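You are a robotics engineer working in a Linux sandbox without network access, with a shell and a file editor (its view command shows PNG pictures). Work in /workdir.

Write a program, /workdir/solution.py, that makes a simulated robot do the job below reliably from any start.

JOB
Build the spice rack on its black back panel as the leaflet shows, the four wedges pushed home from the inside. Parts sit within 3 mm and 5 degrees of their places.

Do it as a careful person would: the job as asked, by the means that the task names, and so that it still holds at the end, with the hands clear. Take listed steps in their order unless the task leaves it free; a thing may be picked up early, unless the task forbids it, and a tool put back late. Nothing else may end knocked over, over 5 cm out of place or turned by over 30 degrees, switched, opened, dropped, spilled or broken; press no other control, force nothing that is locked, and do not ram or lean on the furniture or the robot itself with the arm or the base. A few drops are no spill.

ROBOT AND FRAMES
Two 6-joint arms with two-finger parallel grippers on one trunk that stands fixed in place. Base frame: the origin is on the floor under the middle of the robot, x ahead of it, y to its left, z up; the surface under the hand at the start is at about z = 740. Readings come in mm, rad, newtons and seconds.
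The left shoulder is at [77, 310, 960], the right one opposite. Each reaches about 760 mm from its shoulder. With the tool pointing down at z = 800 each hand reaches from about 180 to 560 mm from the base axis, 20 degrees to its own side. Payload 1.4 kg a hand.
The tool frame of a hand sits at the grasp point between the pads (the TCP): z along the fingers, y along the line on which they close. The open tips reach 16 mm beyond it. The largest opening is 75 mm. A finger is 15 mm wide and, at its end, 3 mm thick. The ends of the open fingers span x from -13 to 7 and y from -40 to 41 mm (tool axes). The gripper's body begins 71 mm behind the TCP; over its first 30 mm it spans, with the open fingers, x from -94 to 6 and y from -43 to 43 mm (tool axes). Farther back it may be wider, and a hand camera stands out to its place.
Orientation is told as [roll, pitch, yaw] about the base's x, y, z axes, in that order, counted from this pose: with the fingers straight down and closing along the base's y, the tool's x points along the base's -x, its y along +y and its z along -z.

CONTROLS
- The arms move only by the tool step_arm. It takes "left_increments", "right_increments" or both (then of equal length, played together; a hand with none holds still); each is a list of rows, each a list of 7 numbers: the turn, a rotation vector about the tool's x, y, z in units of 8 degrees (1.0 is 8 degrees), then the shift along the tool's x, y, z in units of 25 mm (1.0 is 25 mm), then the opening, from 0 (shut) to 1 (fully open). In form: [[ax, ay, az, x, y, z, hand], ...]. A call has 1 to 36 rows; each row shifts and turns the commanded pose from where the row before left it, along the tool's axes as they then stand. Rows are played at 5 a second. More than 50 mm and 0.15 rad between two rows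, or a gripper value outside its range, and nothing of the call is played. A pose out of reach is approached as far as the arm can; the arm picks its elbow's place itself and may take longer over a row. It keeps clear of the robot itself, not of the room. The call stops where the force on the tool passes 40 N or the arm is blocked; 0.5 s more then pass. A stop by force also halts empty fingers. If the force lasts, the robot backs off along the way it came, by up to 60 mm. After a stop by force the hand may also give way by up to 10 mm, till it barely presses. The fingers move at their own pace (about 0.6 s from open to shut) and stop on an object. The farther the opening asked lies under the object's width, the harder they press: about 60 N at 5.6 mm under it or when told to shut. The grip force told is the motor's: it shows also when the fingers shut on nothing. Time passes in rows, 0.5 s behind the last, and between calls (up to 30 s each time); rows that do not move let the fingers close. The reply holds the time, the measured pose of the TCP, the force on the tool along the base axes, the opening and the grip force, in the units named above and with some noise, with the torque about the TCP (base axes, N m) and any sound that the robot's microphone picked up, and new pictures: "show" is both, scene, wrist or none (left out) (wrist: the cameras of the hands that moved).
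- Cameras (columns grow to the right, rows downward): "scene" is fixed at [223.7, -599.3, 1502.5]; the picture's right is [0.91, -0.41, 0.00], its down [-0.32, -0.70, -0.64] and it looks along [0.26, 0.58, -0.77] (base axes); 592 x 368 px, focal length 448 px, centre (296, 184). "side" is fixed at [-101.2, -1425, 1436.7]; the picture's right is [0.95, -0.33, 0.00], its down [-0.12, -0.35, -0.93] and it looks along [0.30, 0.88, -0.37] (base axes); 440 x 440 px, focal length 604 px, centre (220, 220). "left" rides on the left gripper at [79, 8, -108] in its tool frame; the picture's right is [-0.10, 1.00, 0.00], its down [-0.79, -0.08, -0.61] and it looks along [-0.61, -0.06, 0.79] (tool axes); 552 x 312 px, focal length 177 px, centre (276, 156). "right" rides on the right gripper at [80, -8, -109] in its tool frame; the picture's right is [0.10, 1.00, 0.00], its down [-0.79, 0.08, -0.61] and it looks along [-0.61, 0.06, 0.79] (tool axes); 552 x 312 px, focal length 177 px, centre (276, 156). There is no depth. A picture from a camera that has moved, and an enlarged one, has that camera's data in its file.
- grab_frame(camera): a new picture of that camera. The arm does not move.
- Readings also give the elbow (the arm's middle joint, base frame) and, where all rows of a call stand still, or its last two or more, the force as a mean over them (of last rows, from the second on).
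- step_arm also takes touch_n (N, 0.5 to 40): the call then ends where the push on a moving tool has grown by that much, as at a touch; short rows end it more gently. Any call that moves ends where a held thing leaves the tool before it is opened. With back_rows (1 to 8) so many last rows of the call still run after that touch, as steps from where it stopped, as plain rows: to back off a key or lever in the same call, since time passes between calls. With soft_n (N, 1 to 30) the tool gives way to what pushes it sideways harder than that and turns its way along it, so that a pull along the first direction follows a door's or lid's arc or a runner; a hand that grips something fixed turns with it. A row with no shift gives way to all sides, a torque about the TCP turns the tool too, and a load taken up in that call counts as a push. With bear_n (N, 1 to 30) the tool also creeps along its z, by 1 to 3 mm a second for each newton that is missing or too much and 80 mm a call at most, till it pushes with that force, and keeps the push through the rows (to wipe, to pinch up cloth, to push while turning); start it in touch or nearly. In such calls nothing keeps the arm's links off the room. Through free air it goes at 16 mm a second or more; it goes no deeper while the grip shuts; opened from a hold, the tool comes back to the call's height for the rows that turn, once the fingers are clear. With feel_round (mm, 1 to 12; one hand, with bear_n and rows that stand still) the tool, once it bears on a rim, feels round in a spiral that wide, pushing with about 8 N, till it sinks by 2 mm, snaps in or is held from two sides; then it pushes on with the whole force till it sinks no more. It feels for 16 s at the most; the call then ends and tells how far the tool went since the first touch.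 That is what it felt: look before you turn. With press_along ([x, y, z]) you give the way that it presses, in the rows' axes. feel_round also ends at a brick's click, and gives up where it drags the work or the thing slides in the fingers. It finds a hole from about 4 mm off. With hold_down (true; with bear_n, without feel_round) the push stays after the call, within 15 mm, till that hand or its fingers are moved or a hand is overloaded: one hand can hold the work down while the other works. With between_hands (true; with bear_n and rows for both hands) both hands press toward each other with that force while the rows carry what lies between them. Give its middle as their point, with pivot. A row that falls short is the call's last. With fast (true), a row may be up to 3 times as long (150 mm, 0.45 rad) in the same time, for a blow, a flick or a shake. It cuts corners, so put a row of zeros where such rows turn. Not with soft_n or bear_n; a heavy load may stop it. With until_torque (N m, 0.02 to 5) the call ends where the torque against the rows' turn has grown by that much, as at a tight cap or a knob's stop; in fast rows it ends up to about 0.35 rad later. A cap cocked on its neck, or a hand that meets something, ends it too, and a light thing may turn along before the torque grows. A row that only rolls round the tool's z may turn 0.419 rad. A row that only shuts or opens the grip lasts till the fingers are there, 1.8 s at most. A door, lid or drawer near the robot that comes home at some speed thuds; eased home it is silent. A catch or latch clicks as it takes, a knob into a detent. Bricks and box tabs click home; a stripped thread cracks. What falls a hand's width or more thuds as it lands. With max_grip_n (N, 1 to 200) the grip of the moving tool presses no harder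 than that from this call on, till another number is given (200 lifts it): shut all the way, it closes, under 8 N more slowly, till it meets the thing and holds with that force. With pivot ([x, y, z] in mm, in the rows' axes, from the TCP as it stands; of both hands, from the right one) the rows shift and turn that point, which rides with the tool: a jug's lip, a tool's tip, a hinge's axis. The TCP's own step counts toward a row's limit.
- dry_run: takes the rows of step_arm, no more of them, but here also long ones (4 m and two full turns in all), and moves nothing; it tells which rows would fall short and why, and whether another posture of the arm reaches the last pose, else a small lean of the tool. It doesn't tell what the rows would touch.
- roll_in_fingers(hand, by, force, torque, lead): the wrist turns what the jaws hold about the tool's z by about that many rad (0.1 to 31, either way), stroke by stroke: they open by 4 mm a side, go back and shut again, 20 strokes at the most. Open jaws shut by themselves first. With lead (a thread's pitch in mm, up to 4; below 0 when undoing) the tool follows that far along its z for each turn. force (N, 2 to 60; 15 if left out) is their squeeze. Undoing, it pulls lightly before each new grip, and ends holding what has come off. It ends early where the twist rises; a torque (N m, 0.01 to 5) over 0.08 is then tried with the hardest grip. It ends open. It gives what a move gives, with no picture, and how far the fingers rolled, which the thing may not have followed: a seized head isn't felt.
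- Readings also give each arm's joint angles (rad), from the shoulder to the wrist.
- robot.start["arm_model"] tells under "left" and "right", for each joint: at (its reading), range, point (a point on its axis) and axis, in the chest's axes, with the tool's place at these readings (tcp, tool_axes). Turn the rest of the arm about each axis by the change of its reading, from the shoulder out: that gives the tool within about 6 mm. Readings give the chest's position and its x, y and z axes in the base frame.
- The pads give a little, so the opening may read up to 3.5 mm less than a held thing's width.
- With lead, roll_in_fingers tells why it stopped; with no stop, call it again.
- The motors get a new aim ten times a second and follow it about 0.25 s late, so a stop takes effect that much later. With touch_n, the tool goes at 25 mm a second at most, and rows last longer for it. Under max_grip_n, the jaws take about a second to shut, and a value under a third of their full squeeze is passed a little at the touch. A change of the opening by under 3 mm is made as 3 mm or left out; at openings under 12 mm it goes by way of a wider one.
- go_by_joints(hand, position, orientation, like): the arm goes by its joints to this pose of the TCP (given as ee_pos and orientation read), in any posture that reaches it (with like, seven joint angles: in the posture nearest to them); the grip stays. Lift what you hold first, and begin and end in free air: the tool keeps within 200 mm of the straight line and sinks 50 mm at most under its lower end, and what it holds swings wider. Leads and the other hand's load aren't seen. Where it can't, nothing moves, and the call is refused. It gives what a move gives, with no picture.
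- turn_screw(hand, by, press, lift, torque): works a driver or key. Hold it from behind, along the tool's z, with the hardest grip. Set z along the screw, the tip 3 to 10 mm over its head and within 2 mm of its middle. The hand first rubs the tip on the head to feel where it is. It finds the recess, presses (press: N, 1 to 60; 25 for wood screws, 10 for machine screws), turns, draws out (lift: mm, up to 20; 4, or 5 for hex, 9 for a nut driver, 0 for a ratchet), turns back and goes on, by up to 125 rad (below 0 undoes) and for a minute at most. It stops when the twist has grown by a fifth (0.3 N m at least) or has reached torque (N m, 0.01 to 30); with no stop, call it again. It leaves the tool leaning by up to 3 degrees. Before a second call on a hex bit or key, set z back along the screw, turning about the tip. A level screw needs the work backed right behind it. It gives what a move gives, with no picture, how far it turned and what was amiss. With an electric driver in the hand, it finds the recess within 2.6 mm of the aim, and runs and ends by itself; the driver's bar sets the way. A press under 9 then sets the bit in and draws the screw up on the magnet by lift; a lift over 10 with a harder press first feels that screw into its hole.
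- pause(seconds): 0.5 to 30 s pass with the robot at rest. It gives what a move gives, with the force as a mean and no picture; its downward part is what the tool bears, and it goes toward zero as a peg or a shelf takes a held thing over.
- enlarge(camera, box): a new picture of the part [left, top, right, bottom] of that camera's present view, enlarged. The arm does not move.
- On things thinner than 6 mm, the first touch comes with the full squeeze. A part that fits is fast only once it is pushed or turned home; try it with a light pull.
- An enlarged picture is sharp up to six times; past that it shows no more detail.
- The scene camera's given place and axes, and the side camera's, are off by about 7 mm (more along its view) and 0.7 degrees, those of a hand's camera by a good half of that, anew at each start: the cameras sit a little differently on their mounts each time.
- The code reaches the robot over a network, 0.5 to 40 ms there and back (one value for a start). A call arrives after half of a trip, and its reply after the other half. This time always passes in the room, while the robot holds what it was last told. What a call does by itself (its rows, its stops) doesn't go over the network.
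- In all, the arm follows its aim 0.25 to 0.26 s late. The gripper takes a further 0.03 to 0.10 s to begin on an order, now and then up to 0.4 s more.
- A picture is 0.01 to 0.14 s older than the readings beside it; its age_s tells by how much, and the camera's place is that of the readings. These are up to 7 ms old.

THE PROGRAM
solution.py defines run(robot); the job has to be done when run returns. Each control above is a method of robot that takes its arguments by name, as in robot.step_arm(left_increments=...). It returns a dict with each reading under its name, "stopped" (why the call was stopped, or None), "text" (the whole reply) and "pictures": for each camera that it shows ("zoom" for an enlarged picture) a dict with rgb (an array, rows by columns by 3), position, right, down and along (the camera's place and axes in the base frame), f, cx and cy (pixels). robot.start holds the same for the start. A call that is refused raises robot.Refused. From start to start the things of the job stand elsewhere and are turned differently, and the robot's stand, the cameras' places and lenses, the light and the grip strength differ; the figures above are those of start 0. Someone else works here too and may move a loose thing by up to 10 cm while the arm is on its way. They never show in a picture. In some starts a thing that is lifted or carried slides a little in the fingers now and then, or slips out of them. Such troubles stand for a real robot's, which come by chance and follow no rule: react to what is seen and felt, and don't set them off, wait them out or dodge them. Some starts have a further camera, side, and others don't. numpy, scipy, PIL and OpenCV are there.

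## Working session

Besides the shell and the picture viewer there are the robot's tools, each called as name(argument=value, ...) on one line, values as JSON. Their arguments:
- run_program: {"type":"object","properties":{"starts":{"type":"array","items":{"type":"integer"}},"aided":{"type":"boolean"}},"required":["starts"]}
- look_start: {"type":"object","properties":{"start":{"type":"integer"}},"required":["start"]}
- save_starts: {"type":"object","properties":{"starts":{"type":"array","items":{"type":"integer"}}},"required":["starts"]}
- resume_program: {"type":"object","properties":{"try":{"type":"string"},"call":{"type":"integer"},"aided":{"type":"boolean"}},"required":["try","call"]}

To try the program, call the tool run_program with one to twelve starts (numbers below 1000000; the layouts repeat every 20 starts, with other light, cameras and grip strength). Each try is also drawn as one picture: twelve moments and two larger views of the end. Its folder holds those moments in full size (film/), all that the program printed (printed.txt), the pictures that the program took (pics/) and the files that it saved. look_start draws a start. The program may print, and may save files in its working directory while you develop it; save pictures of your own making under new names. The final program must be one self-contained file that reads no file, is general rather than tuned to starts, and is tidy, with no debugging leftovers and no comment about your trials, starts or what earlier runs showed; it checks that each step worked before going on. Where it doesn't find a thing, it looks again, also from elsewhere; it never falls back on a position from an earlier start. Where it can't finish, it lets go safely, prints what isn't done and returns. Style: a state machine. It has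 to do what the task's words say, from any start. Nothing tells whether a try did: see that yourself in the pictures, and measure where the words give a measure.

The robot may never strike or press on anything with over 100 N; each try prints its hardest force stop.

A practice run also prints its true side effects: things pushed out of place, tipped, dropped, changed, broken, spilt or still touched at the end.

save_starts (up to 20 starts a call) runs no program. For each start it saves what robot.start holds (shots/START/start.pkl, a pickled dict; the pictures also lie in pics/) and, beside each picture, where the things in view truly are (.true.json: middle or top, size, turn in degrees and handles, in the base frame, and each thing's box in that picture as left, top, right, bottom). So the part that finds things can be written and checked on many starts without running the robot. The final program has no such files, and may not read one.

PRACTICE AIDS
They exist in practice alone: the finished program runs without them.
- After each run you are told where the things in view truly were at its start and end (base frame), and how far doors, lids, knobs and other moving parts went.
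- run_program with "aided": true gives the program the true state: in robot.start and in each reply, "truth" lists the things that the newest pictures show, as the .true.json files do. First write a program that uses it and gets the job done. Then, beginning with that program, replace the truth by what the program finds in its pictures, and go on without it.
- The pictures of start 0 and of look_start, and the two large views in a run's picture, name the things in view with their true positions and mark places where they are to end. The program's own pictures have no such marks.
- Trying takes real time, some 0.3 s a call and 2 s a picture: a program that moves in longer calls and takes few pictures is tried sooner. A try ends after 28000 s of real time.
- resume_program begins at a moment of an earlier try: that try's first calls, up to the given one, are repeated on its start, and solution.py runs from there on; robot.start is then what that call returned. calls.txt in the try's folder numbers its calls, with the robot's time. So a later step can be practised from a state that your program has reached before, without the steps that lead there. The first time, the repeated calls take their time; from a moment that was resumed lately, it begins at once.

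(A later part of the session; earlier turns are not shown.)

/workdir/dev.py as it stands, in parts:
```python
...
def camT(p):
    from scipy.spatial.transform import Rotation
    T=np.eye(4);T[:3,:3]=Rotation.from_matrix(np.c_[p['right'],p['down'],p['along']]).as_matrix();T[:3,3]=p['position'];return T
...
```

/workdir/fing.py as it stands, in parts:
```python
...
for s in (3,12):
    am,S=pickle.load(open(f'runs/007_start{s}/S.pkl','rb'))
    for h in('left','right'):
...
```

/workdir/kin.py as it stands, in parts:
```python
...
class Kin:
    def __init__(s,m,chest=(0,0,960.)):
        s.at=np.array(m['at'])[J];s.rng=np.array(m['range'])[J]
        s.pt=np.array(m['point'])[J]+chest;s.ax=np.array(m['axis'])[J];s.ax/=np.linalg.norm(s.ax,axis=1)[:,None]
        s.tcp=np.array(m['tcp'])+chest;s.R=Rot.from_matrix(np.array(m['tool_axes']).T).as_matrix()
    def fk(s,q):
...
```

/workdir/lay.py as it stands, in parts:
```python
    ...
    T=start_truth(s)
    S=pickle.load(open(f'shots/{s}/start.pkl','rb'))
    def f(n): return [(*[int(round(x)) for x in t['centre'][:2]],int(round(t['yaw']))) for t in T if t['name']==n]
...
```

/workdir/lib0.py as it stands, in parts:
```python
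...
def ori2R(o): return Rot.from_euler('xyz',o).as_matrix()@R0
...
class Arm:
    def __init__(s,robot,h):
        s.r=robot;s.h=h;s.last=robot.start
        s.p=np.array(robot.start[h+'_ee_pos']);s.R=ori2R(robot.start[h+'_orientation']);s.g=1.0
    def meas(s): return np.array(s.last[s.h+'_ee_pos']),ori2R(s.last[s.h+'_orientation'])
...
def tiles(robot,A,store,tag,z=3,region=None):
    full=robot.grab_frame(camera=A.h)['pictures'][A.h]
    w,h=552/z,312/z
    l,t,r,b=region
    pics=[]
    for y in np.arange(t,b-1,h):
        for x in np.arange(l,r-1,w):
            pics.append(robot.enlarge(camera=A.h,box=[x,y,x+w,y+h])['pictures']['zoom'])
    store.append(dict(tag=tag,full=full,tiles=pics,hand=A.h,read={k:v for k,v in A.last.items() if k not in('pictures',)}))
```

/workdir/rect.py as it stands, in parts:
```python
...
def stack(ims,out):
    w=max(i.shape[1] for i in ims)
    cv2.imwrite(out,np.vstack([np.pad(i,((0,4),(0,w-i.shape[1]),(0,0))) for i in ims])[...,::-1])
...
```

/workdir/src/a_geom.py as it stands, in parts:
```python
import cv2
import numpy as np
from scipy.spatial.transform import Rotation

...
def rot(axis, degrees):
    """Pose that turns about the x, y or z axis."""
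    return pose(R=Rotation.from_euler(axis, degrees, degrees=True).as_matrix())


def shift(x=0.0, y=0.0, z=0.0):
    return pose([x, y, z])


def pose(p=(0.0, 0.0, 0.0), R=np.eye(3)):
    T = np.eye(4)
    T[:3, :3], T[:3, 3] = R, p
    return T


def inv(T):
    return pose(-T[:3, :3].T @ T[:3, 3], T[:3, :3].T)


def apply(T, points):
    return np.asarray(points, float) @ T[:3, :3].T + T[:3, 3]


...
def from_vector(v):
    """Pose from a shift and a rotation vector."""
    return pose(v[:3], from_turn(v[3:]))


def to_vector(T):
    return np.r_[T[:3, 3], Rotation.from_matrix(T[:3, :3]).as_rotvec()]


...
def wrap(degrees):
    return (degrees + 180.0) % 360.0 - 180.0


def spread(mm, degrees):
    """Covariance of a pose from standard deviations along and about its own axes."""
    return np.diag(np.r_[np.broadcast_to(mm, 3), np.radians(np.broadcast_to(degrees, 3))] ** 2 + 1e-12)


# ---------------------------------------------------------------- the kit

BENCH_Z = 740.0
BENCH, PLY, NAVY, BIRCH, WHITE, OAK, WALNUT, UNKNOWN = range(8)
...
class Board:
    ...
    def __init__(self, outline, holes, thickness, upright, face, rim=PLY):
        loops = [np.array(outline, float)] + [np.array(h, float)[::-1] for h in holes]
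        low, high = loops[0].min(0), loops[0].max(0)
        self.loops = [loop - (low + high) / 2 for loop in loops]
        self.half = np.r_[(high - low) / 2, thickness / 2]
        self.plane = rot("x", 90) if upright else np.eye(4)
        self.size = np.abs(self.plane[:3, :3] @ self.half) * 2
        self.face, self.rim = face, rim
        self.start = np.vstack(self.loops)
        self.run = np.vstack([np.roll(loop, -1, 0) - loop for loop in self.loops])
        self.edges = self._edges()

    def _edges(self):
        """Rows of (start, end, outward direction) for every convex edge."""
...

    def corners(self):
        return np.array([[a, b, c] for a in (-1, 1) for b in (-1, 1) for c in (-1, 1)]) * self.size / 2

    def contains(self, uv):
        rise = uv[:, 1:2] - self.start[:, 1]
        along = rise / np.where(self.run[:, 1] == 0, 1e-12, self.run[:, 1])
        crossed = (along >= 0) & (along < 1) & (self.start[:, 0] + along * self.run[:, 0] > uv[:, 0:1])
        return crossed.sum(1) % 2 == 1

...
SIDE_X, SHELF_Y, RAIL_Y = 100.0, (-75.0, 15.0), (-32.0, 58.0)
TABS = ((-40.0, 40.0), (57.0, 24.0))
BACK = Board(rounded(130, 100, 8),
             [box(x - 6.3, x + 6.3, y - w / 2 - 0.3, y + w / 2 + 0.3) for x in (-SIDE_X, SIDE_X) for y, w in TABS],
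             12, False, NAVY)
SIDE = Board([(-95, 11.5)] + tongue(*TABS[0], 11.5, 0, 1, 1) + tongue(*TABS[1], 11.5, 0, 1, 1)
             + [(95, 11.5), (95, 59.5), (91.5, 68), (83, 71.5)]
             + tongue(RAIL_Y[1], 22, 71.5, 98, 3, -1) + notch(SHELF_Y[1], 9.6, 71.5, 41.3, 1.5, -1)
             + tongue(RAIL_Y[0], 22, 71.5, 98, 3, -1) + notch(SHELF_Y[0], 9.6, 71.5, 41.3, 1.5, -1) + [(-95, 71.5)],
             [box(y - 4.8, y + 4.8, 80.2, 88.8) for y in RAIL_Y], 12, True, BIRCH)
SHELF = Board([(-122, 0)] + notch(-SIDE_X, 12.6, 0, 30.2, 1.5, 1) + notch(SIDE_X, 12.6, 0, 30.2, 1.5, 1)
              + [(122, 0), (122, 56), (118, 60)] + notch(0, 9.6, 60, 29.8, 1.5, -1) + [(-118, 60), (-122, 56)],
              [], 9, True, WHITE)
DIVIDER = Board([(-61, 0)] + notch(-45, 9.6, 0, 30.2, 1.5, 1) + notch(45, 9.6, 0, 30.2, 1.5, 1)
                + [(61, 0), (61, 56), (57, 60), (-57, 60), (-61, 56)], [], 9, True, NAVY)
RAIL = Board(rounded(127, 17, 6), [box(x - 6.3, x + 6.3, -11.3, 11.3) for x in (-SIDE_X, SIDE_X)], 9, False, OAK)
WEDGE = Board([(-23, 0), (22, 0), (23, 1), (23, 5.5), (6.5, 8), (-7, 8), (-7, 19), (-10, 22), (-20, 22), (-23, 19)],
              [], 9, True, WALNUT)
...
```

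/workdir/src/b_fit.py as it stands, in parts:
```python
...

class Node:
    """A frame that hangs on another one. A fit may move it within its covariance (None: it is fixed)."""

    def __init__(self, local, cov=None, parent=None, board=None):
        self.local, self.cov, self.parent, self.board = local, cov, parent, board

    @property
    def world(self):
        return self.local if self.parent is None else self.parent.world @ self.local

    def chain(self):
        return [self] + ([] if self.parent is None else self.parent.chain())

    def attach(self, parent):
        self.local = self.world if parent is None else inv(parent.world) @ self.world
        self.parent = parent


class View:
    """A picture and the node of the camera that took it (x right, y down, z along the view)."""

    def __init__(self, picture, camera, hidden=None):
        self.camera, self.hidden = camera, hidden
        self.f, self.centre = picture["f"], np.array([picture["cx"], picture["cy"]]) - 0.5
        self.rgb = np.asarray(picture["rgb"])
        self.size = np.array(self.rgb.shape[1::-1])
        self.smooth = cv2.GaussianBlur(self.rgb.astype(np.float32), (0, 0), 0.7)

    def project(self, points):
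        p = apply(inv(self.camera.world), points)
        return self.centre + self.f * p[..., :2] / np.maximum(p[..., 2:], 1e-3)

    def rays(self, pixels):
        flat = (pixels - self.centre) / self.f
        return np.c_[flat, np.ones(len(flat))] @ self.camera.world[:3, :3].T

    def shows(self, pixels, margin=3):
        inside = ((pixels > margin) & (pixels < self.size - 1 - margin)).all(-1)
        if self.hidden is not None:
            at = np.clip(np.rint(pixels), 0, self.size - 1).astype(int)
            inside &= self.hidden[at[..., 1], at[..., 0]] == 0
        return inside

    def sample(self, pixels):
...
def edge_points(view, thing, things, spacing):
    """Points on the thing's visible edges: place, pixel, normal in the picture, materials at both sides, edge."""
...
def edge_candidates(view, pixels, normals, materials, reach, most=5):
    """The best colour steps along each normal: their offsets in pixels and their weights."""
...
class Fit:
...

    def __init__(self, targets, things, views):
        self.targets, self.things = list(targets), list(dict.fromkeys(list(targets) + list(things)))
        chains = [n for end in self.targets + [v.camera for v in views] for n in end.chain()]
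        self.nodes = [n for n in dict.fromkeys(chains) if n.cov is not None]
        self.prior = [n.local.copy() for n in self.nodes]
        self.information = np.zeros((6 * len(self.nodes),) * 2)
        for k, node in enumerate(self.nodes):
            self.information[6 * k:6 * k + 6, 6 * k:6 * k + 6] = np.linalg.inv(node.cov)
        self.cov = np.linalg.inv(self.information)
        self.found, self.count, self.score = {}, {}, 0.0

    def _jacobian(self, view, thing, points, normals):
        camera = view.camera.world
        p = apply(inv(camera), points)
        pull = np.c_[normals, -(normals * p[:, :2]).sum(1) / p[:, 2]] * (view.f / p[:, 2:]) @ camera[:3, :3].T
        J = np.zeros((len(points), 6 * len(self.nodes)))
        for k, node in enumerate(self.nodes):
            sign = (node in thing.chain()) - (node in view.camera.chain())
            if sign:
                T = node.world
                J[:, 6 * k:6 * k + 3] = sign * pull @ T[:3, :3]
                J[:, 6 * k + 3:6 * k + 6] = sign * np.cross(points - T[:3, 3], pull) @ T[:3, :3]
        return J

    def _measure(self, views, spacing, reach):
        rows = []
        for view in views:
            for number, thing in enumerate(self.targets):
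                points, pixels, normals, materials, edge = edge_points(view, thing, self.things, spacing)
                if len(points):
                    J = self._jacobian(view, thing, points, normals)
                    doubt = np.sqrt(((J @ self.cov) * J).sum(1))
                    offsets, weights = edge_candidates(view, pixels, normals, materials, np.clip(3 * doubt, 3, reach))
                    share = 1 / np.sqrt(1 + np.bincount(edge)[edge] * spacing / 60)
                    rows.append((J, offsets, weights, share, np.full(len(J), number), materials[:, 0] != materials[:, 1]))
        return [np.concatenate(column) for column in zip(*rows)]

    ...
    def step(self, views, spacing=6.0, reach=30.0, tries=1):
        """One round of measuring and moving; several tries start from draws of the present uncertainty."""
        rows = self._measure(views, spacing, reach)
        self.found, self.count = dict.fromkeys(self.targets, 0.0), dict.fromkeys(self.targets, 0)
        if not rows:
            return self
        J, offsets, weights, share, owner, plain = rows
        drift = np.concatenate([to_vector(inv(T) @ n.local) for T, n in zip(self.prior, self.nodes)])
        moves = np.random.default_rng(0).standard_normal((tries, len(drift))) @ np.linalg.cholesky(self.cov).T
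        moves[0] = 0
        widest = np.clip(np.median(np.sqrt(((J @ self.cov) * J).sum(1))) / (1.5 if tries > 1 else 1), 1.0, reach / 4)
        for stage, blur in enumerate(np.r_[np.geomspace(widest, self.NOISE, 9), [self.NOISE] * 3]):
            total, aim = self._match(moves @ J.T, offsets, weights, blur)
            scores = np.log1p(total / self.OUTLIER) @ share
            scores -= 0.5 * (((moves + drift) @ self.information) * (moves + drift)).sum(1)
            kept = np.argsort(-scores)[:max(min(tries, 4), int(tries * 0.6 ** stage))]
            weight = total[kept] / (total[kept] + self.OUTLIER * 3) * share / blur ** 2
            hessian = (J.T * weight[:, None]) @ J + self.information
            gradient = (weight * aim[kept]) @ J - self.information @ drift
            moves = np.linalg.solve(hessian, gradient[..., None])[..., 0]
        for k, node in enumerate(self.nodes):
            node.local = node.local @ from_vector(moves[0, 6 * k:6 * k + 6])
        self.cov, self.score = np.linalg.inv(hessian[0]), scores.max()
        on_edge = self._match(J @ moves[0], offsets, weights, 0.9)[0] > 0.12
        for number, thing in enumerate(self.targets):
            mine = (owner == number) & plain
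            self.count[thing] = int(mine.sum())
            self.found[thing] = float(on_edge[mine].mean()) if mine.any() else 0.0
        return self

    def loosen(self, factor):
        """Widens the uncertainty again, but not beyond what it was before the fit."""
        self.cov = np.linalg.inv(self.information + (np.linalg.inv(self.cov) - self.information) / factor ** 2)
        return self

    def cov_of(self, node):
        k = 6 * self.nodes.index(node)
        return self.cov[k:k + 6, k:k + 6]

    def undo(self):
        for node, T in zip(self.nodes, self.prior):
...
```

```bash
cd /workdir
python3 - <<'E'
import re
s=open('/workdir/src/b_fit.py').read()
old=s[s.index('class Node:'):s.index('class View:')]
new='''class Node:
    """A frame that hangs on another one, or on the robot's base."""

    def __init__(self, local, parent=None, board=None):
        self.local, self.parent, self.board = local, parent, board

    @property
    def world(self):
        return self.local if self.parent is None else self.parent.world @ self.local

    def chain(self):
        return [self] + ([] if self.parent is None else self.parent.chain())

    def attach(self, parent):
        self.local = self.world if parent is None else inv(parent.world) @ self.world
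        self.parent = parent

    def move(self, step):
        self.local = self.local @ from_vector(step)


class Numbers:
    """Six unknown numbers that are not a pose."""

    def __init__(self, value=(0.0,) * 6):
        self.value = np.array(value, float)

    def move(self, step):
        self.value = self.value + step


class Belief:
    """Joint covariance of everything that is uncertain. What is not listed here counts as exact."""

    def __init__(self):
        self.nodes, self.cov = [], np.zeros((0, 0))

    def _rows(self, nodes):
        return np.array([6 * self.nodes.index(n) + k for n in nodes for k in range(6)], int)

    def of(self, *nodes):
        return self.cov[np.ix_(self._rows(nodes), self._rows(nodes))]

    def forget(self, node):
        if node in self.nodes:
            rows = self._rows([node])
            self.cov = np.delete(np.delete(self.cov, rows, 0), rows, 1)
            self.nodes.remove(node)

    def put(self, node, cov, sources=()):
        """Makes the node's error a fresh noise plus the errors of the sources times their gains."""
        gain = np.zeros((6, len(self.cov)))
        for source, matrix in sources:
            gain[:, self._rows([source])] += matrix
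        cross = gain @ self.cov
        self.cov = np.block([[self.cov, cross.T], [cross, cross @ gain.T + cov]])
        self.nodes.append(node)
        if self.nodes.count(node) > 1:
            self.forget(node)

    def widen(self, node, cov):
        self.put(node, cov, [(node, np.eye(6))] if node in self.nodes else [])

    def absorb(self, fit):
        """Takes over a fit's result, and lets everything that is correlated with its nodes follow."""
        before = self.of(*fit.nodes)
        gain = np.linalg.solve(before, self.cov[self._rows(fit.nodes)]).T
        for node, step in zip(self.nodes, (gain @ fit.drift()).reshape(-1, 6)):
            if node not in fit.nodes:
                node.move(step)
        self.cov = self.cov - gain @ (before - fit.cov) @ gain.T
        self.cov = (self.cov + self.cov.T) / 2


'''
s=s.replace(old,new)
old=s[s.index('    def __init__(self, targets, things, views):'):s.index('    def _jacobian')]
new='''    def __init__(self, belief, targets, things, views):
        self.targets, self.things = list(targets), list(dict.fromkeys(list(targets) + list(things)))
        chains = [n for end in self.targets + [v.camera for v in views] for n in end.chain()]
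        self.nodes = [n for n in dict.fromkeys(chains) if n in belief.nodes]
        self.prior = [n.local.copy() for n in self.nodes]
        self.cov = belief.of(*self.nodes)
        self.information = np.linalg.inv(self.cov)
        self.found, self.count, self.score = {}, {}, 0.0

    def drift(self):
        return np.concatenate([to_vector(inv(T) @ n.local) for T, n in zip(self.prior, self.nodes)])

'''
s=s.replace(old,new)
s=s.replace("        drift = np.concatenate([to_vector(inv(T) @ n.local) for T, n in zip(self.prior, self.nodes)])\n","        drift = self.drift()\n")
s=s.replace("""        for k, node in enumerate(self.nodes):
            node.local = node.local @ from_vector(moves[0, 6 * k:6 * k + 6])
""","""        for node, step in zip(self.nodes, moves[0].reshape(-1, 6)):
            node.move(step)
""")
s=s.replace("""    def cov_of(self, node):
        k = 6 * self.nodes.index(node)
        return self.cov[k:k + 6, k:k + 6]

""","")
s=s.replace("edge_points(view, thing, self.things, spacing)\n                if","thing.board.edge_points(view, thing, self.things, spacing)\n                if") if False else s
open('/workdir/src/b_fit.py','w').write(s)
E
cat > src/c_arm.py <<'E'


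# ---------------------------------------------------------------- arms and hands

class Linkage:
    """Kinematics of one arm, for single postures and for stacks of them."""

    STRAIGHT_ELBOW = 0.24
    MASSES = (1.4, 1.0, 0.45, 0.4, 0.9)

    def __init__(self, model, chest):
        self.used = [k for k, (low, high) in enumerate(model["range"]) if high > low]
        self.at, self.range = np.array(model["at"])[self.used], np.array(model["range"])[self.used]
        self.range[2, 0] = self.STRAIGHT_ELBOW + 0.15
        self.points = apply(chest, np.array(model["point"])[self.used])
        self.axes = np.array(model["axis"])[self.used] @ chest[:3, :3].T
        self.axes /= np.linalg.norm(self.axes, axis=1)[:, None]
        self.tool = chest @ pose(model["tcp"], squared(np.array(model["tool_axes"]).T))
        self.twists = np.zeros((6, 4, 4))
        self.twists[:, :3, :3] = np.cross(np.eye(3), self.axes[:, None])
        self.twists[:, :3, 3] = np.cross(self.points, self.axes)

    def _walk(self, q):
        T, points, axes = np.broadcast_to(np.eye(4), q.shape[:-1] + (4, 4)), [], []
        for k, S in enumerate(self.twists):
            points.append(T[..., :3, :3] @ self.points[k] + T[..., :3, 3])
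            axes.append(T[..., :3, :3] @ self.axes[k])
            angle = (q[..., k] - self.at[k])[..., None, None]
            T = T @ (np.eye(4) + np.sin(angle) * S + (1 - np.cos(angle)) * (S @ S))
        return T @ self.tool, np.stack(points, -2), np.stack(axes, -2)

    def forward(self, q):
        return self._walk(q)[0]

    def jacobian(self, q):
        """The tool's pose, and how it shifts and turns in its own axes with each joint."""
        T, points, axes = self._walk(q)
        R = T[..., :3, :3]
        return T, np.concatenate([np.cross(axes, T[..., None, :3, 3] - points) @ R, axes @ R], -1).swapaxes(-1, -2)

    def load(self, q):
        """Torque of the arm's own weight on each joint, in N m."""
        T, p, axes = self._walk(q)
        centres = [(p[..., 1, :] + p[..., 2, :]) / 2, (p[..., 2, :] + p[..., 3, :]) / 2, p[..., 3, :], p[..., 4, :],
                   (p[..., 5, :] + T[..., :3, :] @ [-40, 0, -40, 1]) / 2]
        return sum((np.cross(centre[..., None, :] - p, [0, 0, -9.81e-3 * mass]) * axes).sum(-1) * (np.arange(6) <= k + 1)
                   for k, (centre, mass) in enumerate(zip(centres, self.MASSES)))

    def solve(self, targets):
        """Elbow-up joint angles for a stack of tool poses, and which of the poses they reach."""
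        away = targets[:, :2, :] @ [-40, 0, -150, 1] - self.points[0, :2]
        heading = np.arctan2(away[:, 1], away[:, 0])
        yaw = np.arctan2(-targets[:, 0, 1], targets[:, 1, 1])
        q = np.c_[heading, np.tile([0.6, 1.4, 0.9, np.pi / 2], (len(targets), 1)), heading - yaw]
        scale = np.array([1, 1, 1, 200, 200, 200])
        for _ in range(18):
            T, J = self.jacobian(q)
            back = T[:, :3, :3].swapaxes(1, 2)
            miss = np.c_[(back @ (targets - T)[:, :3, 3:])[..., 0],
                         Rotation.from_matrix(back @ targets[:, :3, :3]).as_rotvec()] * scale
            if np.abs(miss).max() < 0.01:
                break
            J = J * scale[:, None]
            step = np.linalg.solve(J.swapaxes(1, 2) @ J + 30 * np.eye(6), J.swapaxes(1, 2) @ miss[..., None])[..., 0]
            q = q + step / np.maximum(1, np.abs(step).max(1, keepdims=True) / 0.5)
            q[:, 2] = np.maximum(q[:, 2], self.STRAIGHT_ELBOW + 0.05)
        q[:, 5] = np.radians(wrap(np.degrees(q[:, 5])))
        return q, np.abs(miss).max(1) < 0.5

    def margin(self, q):
        return np.minimum(q - self.range[:, 0], self.range[:, 1] - q).min(-1)


class Solid:
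    """A convex piece of the gripper, and the distance that it should keep from things."""

    def __init__(self, corners, margin):
        self.corners, self.margin = np.array(corners, float), margin
        self.planes = np.unique(ConvexHull(self.corners).equations.round(4), axis=0)

    def distance(self, points):
        return (points @ self.planes[:, :3].T + self.planes[:, 3]).max(1)


def block(xs, ys, zs):
    return [(x, y, z) for x in xs for y in ys for z in zs]


TIP = 16.0
FINGER = [Solid(block((6.5, -5), (0, 2.5), [TIP]) + block((6.5, -30), (0, 6.5), [-11]), 1.5),
          Solid(block((6.5, -30), (0, 6.5), [-11]) + block((6.5, -66), (0, 20), [-45]), 2.5),
          Solid(block((6.5, -66), (0, 20), [-45]) + block((6.5, -94), (0, 24), (-55, -71)), 5)]
PALM = Solid(block((6.5, -94), (-43, 43), (-68, -130)), 6)
CAMERA = Solid(block((74, 101), (-22, 22), (-107, -135)) + block([6.5], (-22, 22), (-100, -130)), 10)
WRIST = Solid(block((20, -104), (-62, 62), (-130, -230)), 6)
FINGER_EDGES = np.array([[(6.5, 1.9, 15), (6.5, 6.3, -11.3)], [(6.5, 6.3, -11.3), (6.5, 19.9, -45)],
                         [(-12.45, -0.37, 14), (-49.8, 2.0, -25)], [(6.5, 0.6, 16), (6.5, 1.3, 16)]])
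E
sed -i 's/^from scipy.spatial.transform import Rotation/from scipy.spatial import ConvexHull\nfrom scipy.spatial.transform import Rotation/' src/a_geom.py
python3 - <<'E'
s=open('/workdir/src/a_geom.py').read()
s=s.replace('''def inv(T):''','''def squared(R):
    """The rotation nearest to a rounded one."""
    return Rotation.from_matrix(R).as_matrix()


def inv(T):''')
open('/workdir/src/a_geom.py','w').write(s)
E
cat > t3.py <<'E'
from dev import *
M=load('abc');globals().update(M.__dict__)
am,S=pickle.load(open(f'runs/009_start3/S.pkl','rb'))
L=Linkage(am['right'],shift(0,0,960))
q=np.array([e[5] for e in S]);T=L.forward(q);print((T[:,:3,3]-[e[3] for e in S]).std(0))
t=time.time();q2,ok=L.solve(T);print(time.time()-t,ok.all(),abs(q2-q).max(),L.load(q[0]))
t=time.time();q2,ok=L.solve(T[:1]);print(time.time()-t)
E
python3 t3.py
```

```text
[0.27 0.28 0.3 ]
0.0031554698944091797 True 2.341071823286356e-06 [ 0.   10.58  6.    0.51 -0.07 -0.  ]
0.0010123252868652344
```

```bash
cd /workdir && cat > fing2.py <<'E'
from dev import *
from lib0 import ori2R
from scipy.optimize import least_squares
M=load('abc');globals().update(M.__dict__)
data=[]
for s in (3,12):
    am,S=pickle.load(open(f'runs/007_start{s}/S.pkl','rb'))
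    for h in('left','right'):
        F=[e for e in S if e['tag']=='finger' and e['hand']==h]
        e=F[0];M0=inv(pose(e['read'][h+'_ee_pos'],ori2R(e['read'][h+'_orientation'])))@camT(e['pics'][0])
        data.append((M0,[(e['pics'][1],e['read'][h+'_width']) for e in F[:4]]))
for s in range(20):
    S=pickle.load(open(f'shots/{s}/start.pkl','rb'))
    for h in('left','right'):
        M0=inv(pose(S[h+'_ee_pos'],ori2R(S[h+'_orientation'])))@camT(S['pictures'][h])
        if s not in(3,12): data.append((M0,[(S['pictures'][h],75.)]))
N=len(data)
print(np.mean([d[0] for d in data[4::2]],0).round(4),np.mean([d[0] for d in data[5::2]],0).round(4))
x0=np.array([6.5,1.9, 6.5,6.3,-11.3, 6.5,19.9, -8,-.3, -49.8,2.]);sx=np.array([.3,1, 2,2,3, 3,3, 4,.3,3,1])
def segs(x,w):
    out=[]
    for sg in(-1,1):
        P=lambda X,Y,Z:np.array([X,sg*(w/2+Y),Z])
        out+=[(P(x[0],x[1],15),P(*x[2:5]),sg),(P(*x[2:5]),P(x[5],x[6],-45),sg),(P(x[0],.5,16),P(x[0],1.3,16),0)]
        if w>20: out+=[(P(x[7],x[8],14),P(x[9],x[10],-25),-sg)]
    return out
x=x0.copy();mt=np.zeros((N,6));SM=np.array([3.5,3.5,5,.004,.004,.004])
def proj(p,T,X):
    c=apply(inv(T),X);return np.array([p['cx'],p['cy']])-.5+p['f']*c[...,:2]/c[...,2:]
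for it,R in enumerate((25,25,12,8,6,4,3,3)):
    obs=[[] for k in data]
    for k,(M0,P) in enumerate(data):
        T=M0@from_vector(mt[k])
        for p,w in P:
            v=View(p,Node(T))
            for j,(a,b,sg) in enumerate(segs(x,w)):
                n=(25 if k<4 else 10) if sg else (3 if k<4 else 1)
                X=a+(b-a)*np.linspace(.1,.9,max(n,2))[:,None];px=proj(p,T,X);d=px[-1]-px[0];nn=np.array([-d[1],d[0]])/np.hypot(*d)
                if sg: nn*=np.sign(nn[0]*sg)
                elif k>=4: continue
                else: nn*=-np.sign(nn[1])
                ok=v.shows(px)
                if not ok.any():continue
                px=px[ok];Nn=np.tile(nn,(len(px),1));o,wt=edge_candidates(v,px,Nn,np.tile([NAVY,UNKNOWN],(len(px),1)),np.full(len(px),R if k<4 else max(1.5,R/3)))
                g=wt[:,0]>.3;obs[k].append((p,w,j,(px+o[:,:1]*Nn)[g]))
    def resk(k,x,m):
        r=[];T=data[k][0]@from_vector(m)
        for p,w,j,q in obs[k]:
            a,b,sg=segs(x,w)[j];u=proj(p,T,np.array([a,b]));d=u[1]-u[0]
            r.append((q-u[0])@[-d[1],d[0]]/np.hypot(*d))
        return np.concatenate(r)
    for gn in range(3):
        H=np.diag(1/np.r_[sx,np.tile(SM,N)]**2);g=-H@np.r_[x-x0,mt.ravel()];allr=[]
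        for k in range(N):
            z=np.r_[x,mt[k]];r=resk(k,x,mt[k]);Jk=np.array([(resk(k,*np.split(z+e*1e-5,[11]))-r)/1e-5 for e in np.eye(17)]).T
            sc=max(.5,R/6);wt=1/(1+(r/sc)**2)/sc**2/4;i=np.r_[np.arange(11),11+6*k+np.arange(6)]
            H[np.ix_(i,i)]+=Jk.T*wt@Jk;g[i]-=Jk.T*wt@r;allr.append(np.median(abs(r)))
        d=np.linalg.solve(H,g);x=x+d[:11];mt=mt+d[11:].reshape(N,6)
print(x,np.sqrt(np.diag(np.linalg.inv(H)))[:17],np.array(allr));mt2=mt*[1,1,1,57,57,57];print(mt2[:4],mt2.mean(0),mt2.std(0))
E
time python3 fing2.py
```

```text
[[  -0.1    -0.79   -0.61   80.04]
 [   1.     -0.08   -0.06    7.86]
 [   0.     -0.61    0.79 -109.85]
 [   0.      0.      0.      1.  ]] [[   0.1    -0.79   -0.61   80.07]
 [   1.      0.08    0.06   -7.89]
 [   0.     -0.61    0.79 -109.44]
 [   0.      0.      0.      1.  ]]
[  6.05   3.19   9.22   6.17 -15.     9.69  18.32  -6.27  -0.45 -41.69   1.61] [0.27 0.07 0.33 0.07 0.37 0.32 0.16 0.68 0.09 0.66 0.08 0.14 0.34 0.36 0.   0.   0.  ] [0.42 0.35 0.4  0.42 0.14 0.1  0.2  0.09 0.12 0.19 0.14 0.09 0.24 0.13 0.14 0.17 0.17 0.11 0.13 0.16 0.11 0.1  0.16 0.09 0.22 0.15 0.14 0.1  0.19 0.2  0.23 0.12 0.17 0.16 0.06 0.08 0.15 0.05 0.08
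 0.13]
[[ 1.23 -0.86 -1.03 -0.02  0.23  0.25]
 [-0.28 -0.08 -6.33  0.01 -0.41  0.14]
 [-1.71 -0.2  -0.21  0.09  0.13  0.46]
 [ 3.34 -0.26  2.77  0.1  -0.19 -0.04]] [-0.08 -1.39  0.74  0.02 -0.    0.03] [2.1  1.86 4.15 0.04 0.09 0.1 ]
real	0m9.753s
user	0m9.433s
sys	0m0.433s
```

```bash
cd /workdir && python3 - <<'E'
s=open('src/c_arm.py').read()
s=s[:s.index('FINGER_EDGES')]
s+='''

class FingerOutline:
    """The fingers' edges as the hand's own camera sees them: start, end and the way to the background."""

    EDGES = [((5.4, 3.2, 13.6), (8.6, 6.2, -16.4), (0, 1, 0)), ((8.6, 6.2, -16.4), (9.0, 18.3, -46.4), (0, 1, 0)),
             ((-6.9, -0.45, 12.6), (-42.3, 1.6, -26.4), (0, -1, 0)), ((5.4, 0.5, 14.6), (5.4, 1.3, 14.6), (1, 0, 1))]

    def __init__(self, width):
        edges = np.array(self.EDGES) + np.array([[0, width / 2, 0], [0, width / 2, 0], [0, 0, 0]])
        self.lines = np.vstack([edges, edges * [1, -1, 1]])

    def edge_points(self, view, thing, things, spacing):
        counts = [16, 16, 16, 3] * 2
        edge = np.repeat(np.arange(8), counts)
        s = np.concatenate([np.linspace(0.1, 0.9, n) for n in counts])[:, None]
        a, b, out = self.lines[edge].swapaxes(0, 1)
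        points = apply(thing.world, a + s * (b - a))
        pixels = view.project(points)
        run = view.project(apply(thing.world, b)) - view.project(apply(thing.world, a))
        normals = run[:, ::-1] * [1, -1] / np.hypot(*run.T)[:, None]
        outside = view.project(points + out @ thing.world[:3, :3].T) - pixels
        normals *= np.sign((normals * outside).sum(1))[:, None]
        keep = view.shows(pixels)
        return points[keep], pixels[keep], normals[keep], np.tile([NAVY, UNKNOWN], (keep.sum(), 1)), edge[keep]


def camera_pose(picture):
    return pose(picture["position"], squared(np.c_[picture["right"], picture["down"], picture["along"]]))


def between(start, end, fractions):
    """Poses on the straight way from one pose to another."""
    step = to_vector(inv(start) @ end)
    return [start @ from_vector(step * f) for f in fractions]


def gap(a, b):
    """Distance in millimetres and angle in degrees between two poses."""
    step = to_vector(inv(a) @ b)
    return np.linalg.norm(step[:3]), np.degrees(np.linalg.norm(step[3:]))


class Hand:
    """One arm with its gripper and camera. Poses given to it are true poses: it allows for the difference
    between the motors' readings and the real tool, which it learns from every picture."""

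    FULL_OPENING = 75.0
    JITTER = spread(0.9, 0.2)

    def __init__(self, robot, name, belief):
        start = robot.start
        self.robot, self.name, self.belief = robot, name, belief
        self.side = 1 if name == "left" else -1
        chest = pose(start["chest position"], squared(np.array(start["chest axes"]).T))
        self.linkage = Linkage(start["arm_model"][name], chest)
        self.offsets, self.sag = Numbers(), Numbers(np.radians([0, 0.04, 0.2, 0.2, 0.7, 0]))
        self.frame, self.residual = Node(np.eye(4)), np.eye(4)
        self.held = None
        self._read(start)
        self.aim, self.opening = self.read, self.width
        self.camera = Node(inv(self.read) @ camera_pose(start["pictures"][name]), self.frame)
        belief.put(self.offsets, np.diag(np.radians([1.2, 1.4, 1.4, 1.4, 1.4, 1.4]) ** 2))
        belief.put(self.sag, np.diag(np.radians([0.001, 0.04, 0.08, 0.2, 0.4, 0.3]) ** 2))
        belief.put(self.camera, spread([3, 3, 5], 0.25))

    def _read(self, reply):
        turn = Rotation.from_euler("xyz", reply[self.name + "_orientation"]).as_matrix()
        self.read = pose(reply[self.name + "_ee_pos"], turn) @ DOWN
        self.q = np.array(reply[self.name + "_joint angles"])[self.linkage.used]
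        self.width, self.force = reply[self.name + "_width"], np.array(reply[self.name + "_ft_force"])
        self.frame.local = self.read @ self._error(self.q) @ self.residual

    def _bend(self, q):
        return self.offsets.value + self.sag.value * self.linkage.load(q)

    def _error(self, q):
        return inv(self.linkage.forward(q)) @ self.pose_at(q)

    @property
    def pose(self):
        return self.frame.local

    def pose_at(self, q):
        return self.linkage.forward(q + self._bend(q))

    def postures(self, targets):
        """Joint readings for a stack of tool poses, and their distance from the limits (below 0: out of reach)."""
        q, reached = self.linkage.solve(np.asarray(targets))
        q = q - self._bend(q)
        return q, np.where(reached, self.linkage.margin(q), -1.0)

    def _reading_for(self, target):
        return target @ inv(self._error(self.postures([target])[0][0]) @ self.residual)

    def _play(self, readings, **options):
        """Sends the tool through poses as the motors read them. Tells whether it got through."""
        for first in range(0, len(readings), 36):
            rows = []
            for reading in readings[first:first + 36]:
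                step = to_vector(inv(self.aim) @ reading)
                rows.append([*np.degrees(step[3:]) / 8, *step[:3] / 25, self.opening / self.FULL_OPENING])
                self.aim = reading
            reply = self.robot.step_arm(**{self.name + "_increments": np.round(rows, 5).tolist()}, show="none", **options)
            self._read(reply)
            if reply["stopped"] or "out of reach" in reply["text"]:
                self.aim = self.read
                return False
        return True

    def glide(self, *targets, speed=60.0, **options):
        """Moves along straight lines through the targets, at about this many millimetres a second."""
        readings = [self.aim]
        for target in targets:
            end = self._reading_for(target)
            distance, angle = gap(readings[-1], end)
            count = int(np.ceil(max(distance, 4 * angle, 0.1) / (speed / 5)))
            readings += between(readings[-1], end, np.arange(1, count + 1) / count)
        return self._play(readings[1:], **options)

    def follow(self, route):
        """Moves through a dense route of postures."""
        self.aim = self.read
        return self._play(list(self.linkage.forward(route)))

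    def settle(self, target, mm=1.0, degrees=0.5, tries=3):
        """Corrects the tool's place until it rests at the target."""
        for _ in range(tries):
            distance, angle = gap(self.pose, target)
            if distance < mm and angle < degrees:
                break
            self.aim = between(self.aim, self.read, [0.8])[0]
            self.glide(target, speed=100)

    def grip(self, opening):
        self.opening = opening
        self._play([self.aim] * 2)

    def renew(self):
        """Forgets the last picture's passing correction, so that the next one can find it afresh."""
        self.residual = np.eye(4)
        self.frame.local = self.read @ self._error(self.q)
        gain = self.linkage.jacobian(self.q)[1]
        self.belief.put(self.frame, self.JITTER, [(self.offsets, gain), (self.sag, gain * self.linkage.load(self.q))])

    def keep_correction(self):
        self.residual = inv(self.read @ self._error(self.q)) @ self.pose

    def outlines(self):
        """The corners of the gripper's pieces, in the tool's frame."""
        fingers = [(s.corners + [0, self.width / 2, 0]) * [1, way, 1] for s in FINGER for way in (-1, 1)]
        return fingers + [PALM.corners, WRIST.corners]

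    def picture(self, box=None, masked=True):
        """A view from the hand's camera, enlarged to a box if one is given."""
        if box is None:
            reply = self.robot.grab_frame(camera=self.name)
            self._read(reply)
            view = View(reply["pictures"][self.name], self.camera)
        else:
            view = View(self.robot.enlarge(camera=self.name, box=box)["pictures"]["zoom"], self.camera)
        if masked:
            view.hide([apply(self.pose, corners) for corners in self.outlines()], view.f / 110)
        return view
'''
open('src/c_arm.py','w').write(s)

s=open('src/a_geom.py').read()
s=s.replace('''# ---------------------------------------------------------------- the kit
''','''DOWN = rot("y", 180)

# ---------------------------------------------------------------- the kit
''')
s=s.replace('''        self.edges = self._edges()
''','''        self.edges = self._edges()
        self.skin = self._skin(max(self.size) / 30 + 1.5)
''')
s=s.replace('''    def corners(self):''','''    def _skin(self, pitch):
        """Points all over the surface."""
        on_rim = [a + run * s for a, run in zip(self.start, self.run)
                  for s in np.linspace(0, 1, int(2 * np.hypot(*run) / pitch) + 1, endpoint=False)]
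        grid = np.stack(np.meshgrid(*[np.arange(-h + pitch / 2, h, pitch) for h in self.half[:2]]), -1).reshape(-1, 2)
        flat = np.vstack([on_rim, grid[self.contains(grid)]])
        return apply(self.plane, np.vstack([np.c_[flat, np.full(len(flat), w)] for w in (-self.half[2], self.half[2])]))

    def corners(self):''')
open('src/a_geom.py','w').write(s)

s=open('src/b_fit.py').read()
s=s.replace('''    def __init__(self, picture, camera, hidden=None):
        self.camera, self.hidden = camera, hidden
''','''    def __init__(self, picture, camera):
        self.camera = camera
''')
s=s.replace('''        self.smooth = cv2.GaussianBlur(self.rgb.astype(np.float32), (0, 0), 0.7)
''','''        self.smooth = cv2.GaussianBlur(self.rgb.astype(np.float32), (0, 0), 0.7)
        self.hidden = np.zeros(self.rgb.shape[:2], np.uint8)

    def hide(self, solids, border):
        """Marks what lies behind convex solids, given by their corners, as not to be looked at."""
        for corners in solids:
            hull = cv2.convexHull(np.clip(self.project(corners), -20000, 20000).astype(np.int32))
            cv2.fillConvexPoly(self.hidden, hull, 1)
            cv2.polylines(self.hidden, [hull], True, 1, int(2 * border) + 1)

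    def box_round(self, points, most=4.0):
        """A box of the picture that holds the points, for enlarging by at most that factor."""
        pixels = np.clip(self.project(points), 0, self.size)
        half = np.clip(((np.ptp(pixels, axis=0) + 10) / self.size).max(), 1 / most, 1) * self.size / 2
        centre = np.clip((pixels.min(0) + pixels.max(0)) / 2, half, self.size - half)
        return np.r_[centre - half, centre + half].round().astype(int).tolist()
''')
s=s.replace('''        if self.hidden is not None:
            at = np.clip(np.rint(pixels), 0, self.size - 1).astype(int)
            inside &= self.hidden[at[..., 1], at[..., 0]] == 0
        return inside
''','''        at = np.clip(np.rint(pixels), 0, self.size - 1).astype(int)
        return inside & (self.hidden[at[..., 1], at[..., 0]] == 0)
''')
s=s.replace("                points, pixels, normals, materials, edge = edge_points(view, thing, self.things, spacing)\n",
"                points, pixels, normals, materials, edge = self.outline(view, thing, spacing)\n")
s=s.replace('''    def _jacobian(self''','''    def outline(self, view, thing, spacing):
        return edge_points(view, thing, self.things, spacing)

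    def _jacobian(self''')
open('src/b_fit.py','w').write(s)

s=open('src/c_arm.py').read()
old=s[s.index('class FingerOutline'):s.index('        counts = [16')]
s=s.replace(old,'''class FingerFit(Fit):
    """Finds how a hand's camera sits on its mount from the outline of the hand's own fingers."""

    # Start and end of each edge of one finger, and the way from it to the background.
    EDGES = [((5.4, 3.2, 13.6), (8.6, 6.2, -16.4), (0, 1, 0)), ((8.6, 6.2, -16.4), (9.0, 18.3, -46.4), (0, 1, 0)),
             ((-6.9, -0.45, 12.6), (-42.3, 1.6, -26.4), (0, -1, 0)), ((5.4, 0.5, 14.6), (5.4, 1.3, 14.6), (1, 0, 1))]

    def __init__(self, hand, view):
        self.fingers = Node(np.eye(4), hand.frame)
        hand.belief.put(self.fingers, spread(0.4, 0.25))
        super().__init__(hand.belief, [self.fingers], [], [view])
        edges = np.array(self.EDGES) + np.array([[0, hand.width / 2, 0], [0, hand.width / 2, 0], [0, 0, 0]])
        self.lines = np.vstack([edges, edges * [1, -1, 1]])

    def outline(self, view, thing, spacing):
''')
open('src/c_arm.py','w').write(s)
E
cat > t3.py <<'E'
from dev import *
M=load('abc');globals().update(M.__dict__)
print([len(b.skin) for b in (BACK,SIDE,SHELF,DIVIDER,RAIL,WEDGE)])
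class R: pass
for s in (3,12):
    am,S=pickle.load(open(f'runs/007_start{s}/S.pkl','rb'))
    r=R();r.start=pickle.load(open(f'shots/{s}/start.pkl','rb'))
    for h in('left','right'):
        e=[e for e in S if e['tag']=='finger' and e['hand']==h][0]
        b=Belief();H=Hand(r,h,b);H._read(e['read']);H.renew();c0=H.camera.local.copy()
        v=View(e['pics'][1],H.camera);f=FingerFit(H,v).step([v],8,30,200).loosen(8).step([v],8,8);b.absorb(f)
        print(f.found[f.fingers],to_vector(inv(c0)@H.camera.local)*[1,1,1,57,57,57],np.sqrt(np.diag(b.of(H.camera))))
E
python3 t3.py
```

```text
[1514, 894, 618, 804, 446, 300]
0.9787234042553191 [ 1.46  0.14 -1.65 -0.25  0.12  0.18] [0.61 0.58 0.43 0.   0.   0.  ]
0.9897959183673469 [-0.97  0.9  -7.22 -0.08 -0.22 -0.04] [0.63 0.59 0.43 0.   0.   0.  ]
0.989247311827957 [-1.41  0.53 -0.68 -0.12  0.08  0.27] [0.61 0.58 0.43 0.   0.   0.  ]
0.989010989010989 [ 3.09  0.17  1.57 -0.16 -0.09 -0.04] [0.61 0.58 0.43 0.   0.   0.  ]
```

```bash
cd /workdir && cat > src/d_plan.py <<'E'


# ---------------------------------------------------------------- grasps and free space

class Grasp:
    """A way to hold a part: the tool's pose in the part's frame, the width between the pads, and its drawback."""

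    def __init__(self, tip, turn, tilt, width, air, cost):
        corner = 5.7 * abs(np.sin(np.radians(tilt)))
        self.tool = shift(*tip) @ shift(z=corner) @ rot("z", turn) @ rot("y", -tilt) @ DOWN @ shift(-1, 0, -TIP)
        self.width, self.opening = width, width + 2 * air
        self.cost = cost + ((tilt - 5) / 22) ** 2


def grasps(spots, width, air, turns=(0, 180), tilts=(-20, -10, 0, 8, 16, 24, 32, 40, 48)):
    """Grasps with the fingertips at each of the spots, given as (x, y, z, drawback)."""
    return [Grasp(spot[:3], turn, tilt, width, air, spot[3]) for spot in spots for turn in turns for tilt in tilts]


GRASPS = {
    BACK: grasps([(x, TABS[0][0], -2.5, 0) for x in (-118.15, 118.15)], 23.7, 4.5, (90, -90), (-10, 0, 10, 20, 30)),
    SIDE: grasps([(u, 0, -12, (u / 35) ** 2) for u in (-50, -25, 0, 25, 50)], 12, 9),
    SHELF: grasps([(u, 0, -7, (u / 35) ** 2) for u in (-50, -25, 0, 25, 50)], 9, 9),
    DIVIDER: grasps([(u, 0, z, (u / 20) ** 2 + z / 15) for u in (-12, 0, 12) for z in (0, 10)], 9, 9),
    RAIL: grasps([(u, 0, -3, (u / 40) ** 2) for u in (-60, -30, 0, 30, 60)], 34, 9),
    WEDGE: grasps([(-18, 0, -6, 0)], 9, 8) + grasps([(-4, 0, -9, 1.5)], 9, 8) + grasps([(0, 0, -9, 3)], 46, 7, (90, -90)),
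}
HOVER = shift(z=-55)


class Obstacles:
    """Things that the gripper, and what it carries, must keep off."""

    ENOUGH = 15.0

    def __init__(self, things):
        self.points = np.vstack([np.zeros((0, 3))] + [apply(t.world, t.board.skin) for t in things])

    def clearance(self, tool, width, load=None):
        """How much more room there is than the least that is needed, in millimetres."""
        local = apply(inv(tool), self.points)
        near = local[(np.abs(local - [0, 0, -105]) < [125, 85, 145]).all(1)]
        folded = np.c_[near[:, 0], np.abs(near[:, 1]) - width / 2, near[:, 2]]
        tests = [(s, folded, [0, width / 2, 0]) for s in FINGER] + [(s, near, 0) for s in (PALM, CAMERA, WRIST)]
        room = self.ENOUGH
        for solid, points, offset in tests + ([(load, local, 0)] if load else []):
            corners = solid.corners + offset
            lowest = apply(tool, corners if solid is load else np.vstack([corners, corners * [1, -1, 1]]))[:, 2].min()
            room = min(room, lowest - BENCH_Z - (solid.margin if solid is not FINGER[0] else 0.3),
                       solid.distance(points).min(initial=np.inf) - solid.margin)
        return room

    def room_for(self, board, T):
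        """Distance from the board's bounding box to the nearest thing that reaches above its foot."""
        local = apply(inv(T), self.points)
        local = local[local[:, 2] > 1.5 - board.size[2] / 2]
        return (np.abs(local) - board.size / 2)[:, :2].max(1).min(initial=np.inf)


def posture_cost(margin):
    return np.where(margin > 0.06, (0.22 / (np.maximum(margin, 0) + 0.05)) ** 2, np.inf)


def access(hands, board, T, entry, obstacles, wanted=None):
    """Cost, for each hand and grasp, of holding the board at pose T, of bringing it there from the entry pose,
    and of coming and going with open fingers. Infinite where that cannot be done."""
    choices = GRASPS[board]
    tools = np.array([[T @ g.tool, T @ g.tool @ HOVER, entry @ g.tool, T @ g.tool @ shift(z=-25)] for g in choices])
    costs = np.array([posture_cost(hand.postures(tools[:, :3].reshape(-1, 4, 4))[1].reshape(-1, 3).min(1))
                      for hand in hands])
    if wanted is not None:
        costs[~wanted] = np.inf
    for k in np.flatnonzero(np.isfinite(costs).any(0)):
        room = min(obstacles.clearance(tool, choices[k].opening) for tool in tools[k, [0, 1, 3]])
        room = min(room, obstacles.clearance(tools[k, 2], choices[k].width))
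        costs[:, k] += choices[k].cost / 2 + 2 / (1 + room) if room >= 0 else np.inf
    return costs


def raised(q, share):
    """A posture on the way from q to the arm being drawn in and up."""
    return q + share * (np.array([q[0], 0.15, 1.6, 1.3, np.pi / 2, q[5]]) - q)


def find_route(hand, goal, obstacles, load):
    """Postures, one for each row of a move, that lead to the goal posture with room to spare."""
    width = max(hand.width, hand.opening)
    ends = [hand.pose_at(q) for q in (hand.q, goal)]
    end_room = [obstacles.clearance(T, width, load) for T in ends]
    best = None
    for shares in sorted(itertools.product((0, 0.2, 0.4, 0.7, 1.0), repeat=2), key=sum):
        stops = [hand.q, raised(hand.q, shares[0]), raised(goal, shares[1]), goal]
        fine = np.vstack([a + np.linspace(0, 1, 61)[1:, None] * (b - a) for a, b in zip(stops, stops[1:])])
        tools = hand.pose_at(np.vstack([hand.q, fine]))
        turns = Rotation.from_matrix(tools[:-1, :3, :3].swapaxes(1, 2) @ tools[1:, :3, :3]).magnitude()
        effort = np.cumsum(np.maximum(np.linalg.norm(np.diff(tools[:, :3, 3], axis=0), axis=1) / 36, turns / 0.11) + 1e-9)
        rows = int(np.ceil(effort[-1])) + 1
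        ease = np.arange(1, 3 * rows + 1) / (3 * rows)
        route = np.stack([np.interp(ease * effort[-1], effort, joint) for joint in fine.T], 1)
        lack = 0.0
        for T in hand.pose_at(route):
            need = min([12.0] + [room + 0.3 * gap(T, end)[0] - 1.5 for room, end in zip(end_room, ends)])
            lack = max(lack, need - obstacles.clearance(T, width, load))
            if best is not None and lack >= best[0]:
                break
        if best is None or lack < best[0]:
            best = (lack, route[2::3])
        if lack <= 0:
            break
    return best[1]
E
sed -i 's/^import cv2$/import itertools\n\nimport cv2/' src/a_geom.py
cat > t3.py <<'E'
from dev import *
M=load('abcd');globals().update(M.__dict__)
class R: pass
r=R();r.start=pickle.load(open(f'shots/0/start.pkl','rb'));b=Belief();H=[Hand(r,h,b) for h in('left','right')]
def places():
    P=[('side',SIDE,shift(x,0,43.5)@rot('z',90),shift(z=30)) for x in(100,-100)]
    P+=[('shelf',SHELF,shift(0,y,36),shift(z=70)) for y in SHELF_Y]+[('div',DIVIDER,shift(0,-30,36)@rot('z',90),shift(z=70))]
    P+=[('rail',RAIL,shift(0,y,70.5),shift(z=40)) for y in RAIL_Y]
    P+=[('wedge',WEDGE,shift(101*s,y,86)@rot('z',90-90*s),shift(-36,0,25)) for y in RAIL_Y for s in(1,-1)]
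    return P
for xb,yb,yaw in((400,-30,-90),(430,-30,-90),(460,-30,-90),(490,-30,-90),(430,-80,-90),(460,-80,-90),(430,-30,90)):
    B=shift(xb,yb,746)@rot('z',yaw);th=[Node(B,None,BACK)];out=[];t=time.time()
    for n,bd,T,e in places():
        th.append(Node(B@T,None,bd));c=access(H,bd,B@T,B@T@e,Obstacles(th))
        def tl(k): 
            g=GRASPS[bd][k].tool;return '%d/%d'%(g[0,3],np.degrees(np.arcsin(g[2,0]))*-1)
        out.append(n[:2]+' '+' '.join('%.1f(%s)'%(x.min(),tl(x.argmin())) if np.isfinite(x.min()) else '-' for x in c))
    print(xb,yb,yaw,'|'.join(out),'%.1fs'%(time.time()-t))
E
python3 t3.py
```

```text
400 -30 -90 si - -|si - -|sh 0.4(-1/8) 0.4(1/8)|sh 0.5(-3/16) 0.5(1/8)|di 0.5(-1/8) 0.4(-1/8)|ra 0.7(-31/8) 0.7(31/8)|ra 0.9(-33/16) 0.8(33/16)|we 1.2(-23/24) 0.7(-18/0)|we 0.8(-16/8) 1.2(-23/24)|we 1.7(-25/32) 0.9(-16/8)|we 1.1(-16/8) 1.3(-23/24) 2.1s
430 -30 -90 si - -|si - -|sh 0.4(-1/8) 0.4(1/8)|sh 0.6(-3/16) 0.5(3/16)|di 0.5(-3/16) 0.4(-1/8)|ra 0.8(-33/16) 0.7(31/8)|ra 1.1(-35/24) 0.9(33/16)|we 1.3(-23/24) 0.7(-18/0)|we 0.8(-16/8) 1.2(-23/24)|we 2.1(-27/40) 1.1(-16/8)|we 1.4(-14/16) 1.5(-25/32) 1.9s
460 -30 -90 si - -|si - -|sh 0.5(-1/8) 0.4(1/8)|sh 0.8(-5/24) 0.6(3/16)|di 0.6(-3/16) 0.5(-1/8)|ra 0.8(-33/16) 0.7(31/8)|ra 1.6(-37/32) 1.2(35/24)|we 1.5(-25/32) 0.8(-16/8)|we 0.9(-16/8) 1.2(-23/24)|we 2.9(-29/48) 1.6(-14/16)|we 2.7(0/24) 1.9(-27/40) 1.8s
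490 -30 -90 si - -|si - -|sh 0.5(-3/16) 0.5(1/8)|sh 1.4(-32/32) 0.8(5/24)|di 0.7(-5/24) 0.5(-3/16)|ra 0.9(-33/16) 0.8(33/16)|ra 2.7(-41/48) 1.9(36/-19)|we 1.7(-25/32) 0.9(-16/8)|we 1.1(-16/8) 1.3(-23/24)|we - 2.7(0/24)|we 3.0(0/24) 3.9(0/40) 1.6s
430 -80 -90 si - -|si - -|sh 0.5(-3/16) 0.4(1/8)|sh 0.9(-5/24) 0.5(1/8)|di 0.7(-3/16) 0.4(-1/8)|ra 0.8(-33/16) 0.7(31/8)|ra 1.5(-37/32) 0.9(33/16)|we 1.5(-25/32) 0.7(-18/0)|we 0.9(-16/8) 1.2(-23/24)|we 2.9(-29/48) 1.0(-16/8)|we 2.8(0/24) 1.4(-23/24) 2.3s
460 -80 -90 si - -|si - -|sh 0.6(-3/16) 0.4(1/8)|sh 1.4(-32/32) 0.6(1/8)|di 0.8(-5/24) 0.4(-1/8)|ra 0.9(-33/16) 0.7(31/8)|ra 2.1(-39/40) 1.1(33/16)|we 1.9(-27/40) 0.7(-18/0)|we 1.2(-14/16) 1.2(-23/24)|we - 1.5(-14/16)|we 3.1(0/32) 1.5(-25/32) 2.0s
430 -30 90 si - -|si - -|sh 1.4(32/32) 0.8(-5/24)|sh 0.5(3/16) 0.5(-1/8)|di 0.7(5/24) 0.5(3/16)|ra 0.9(33/16) 0.8(-33/16)|ra 0.7(31/8) 0.7(-31/8)|we 1.2(-16/8) 1.3(-23/24)|we 1.7(-25/32) 0.9(-16/8)|we 0.8(-16/8) 1.2(-23/24)|we 1.2(-23/24) 0.7(-18/0) 2.1s
```

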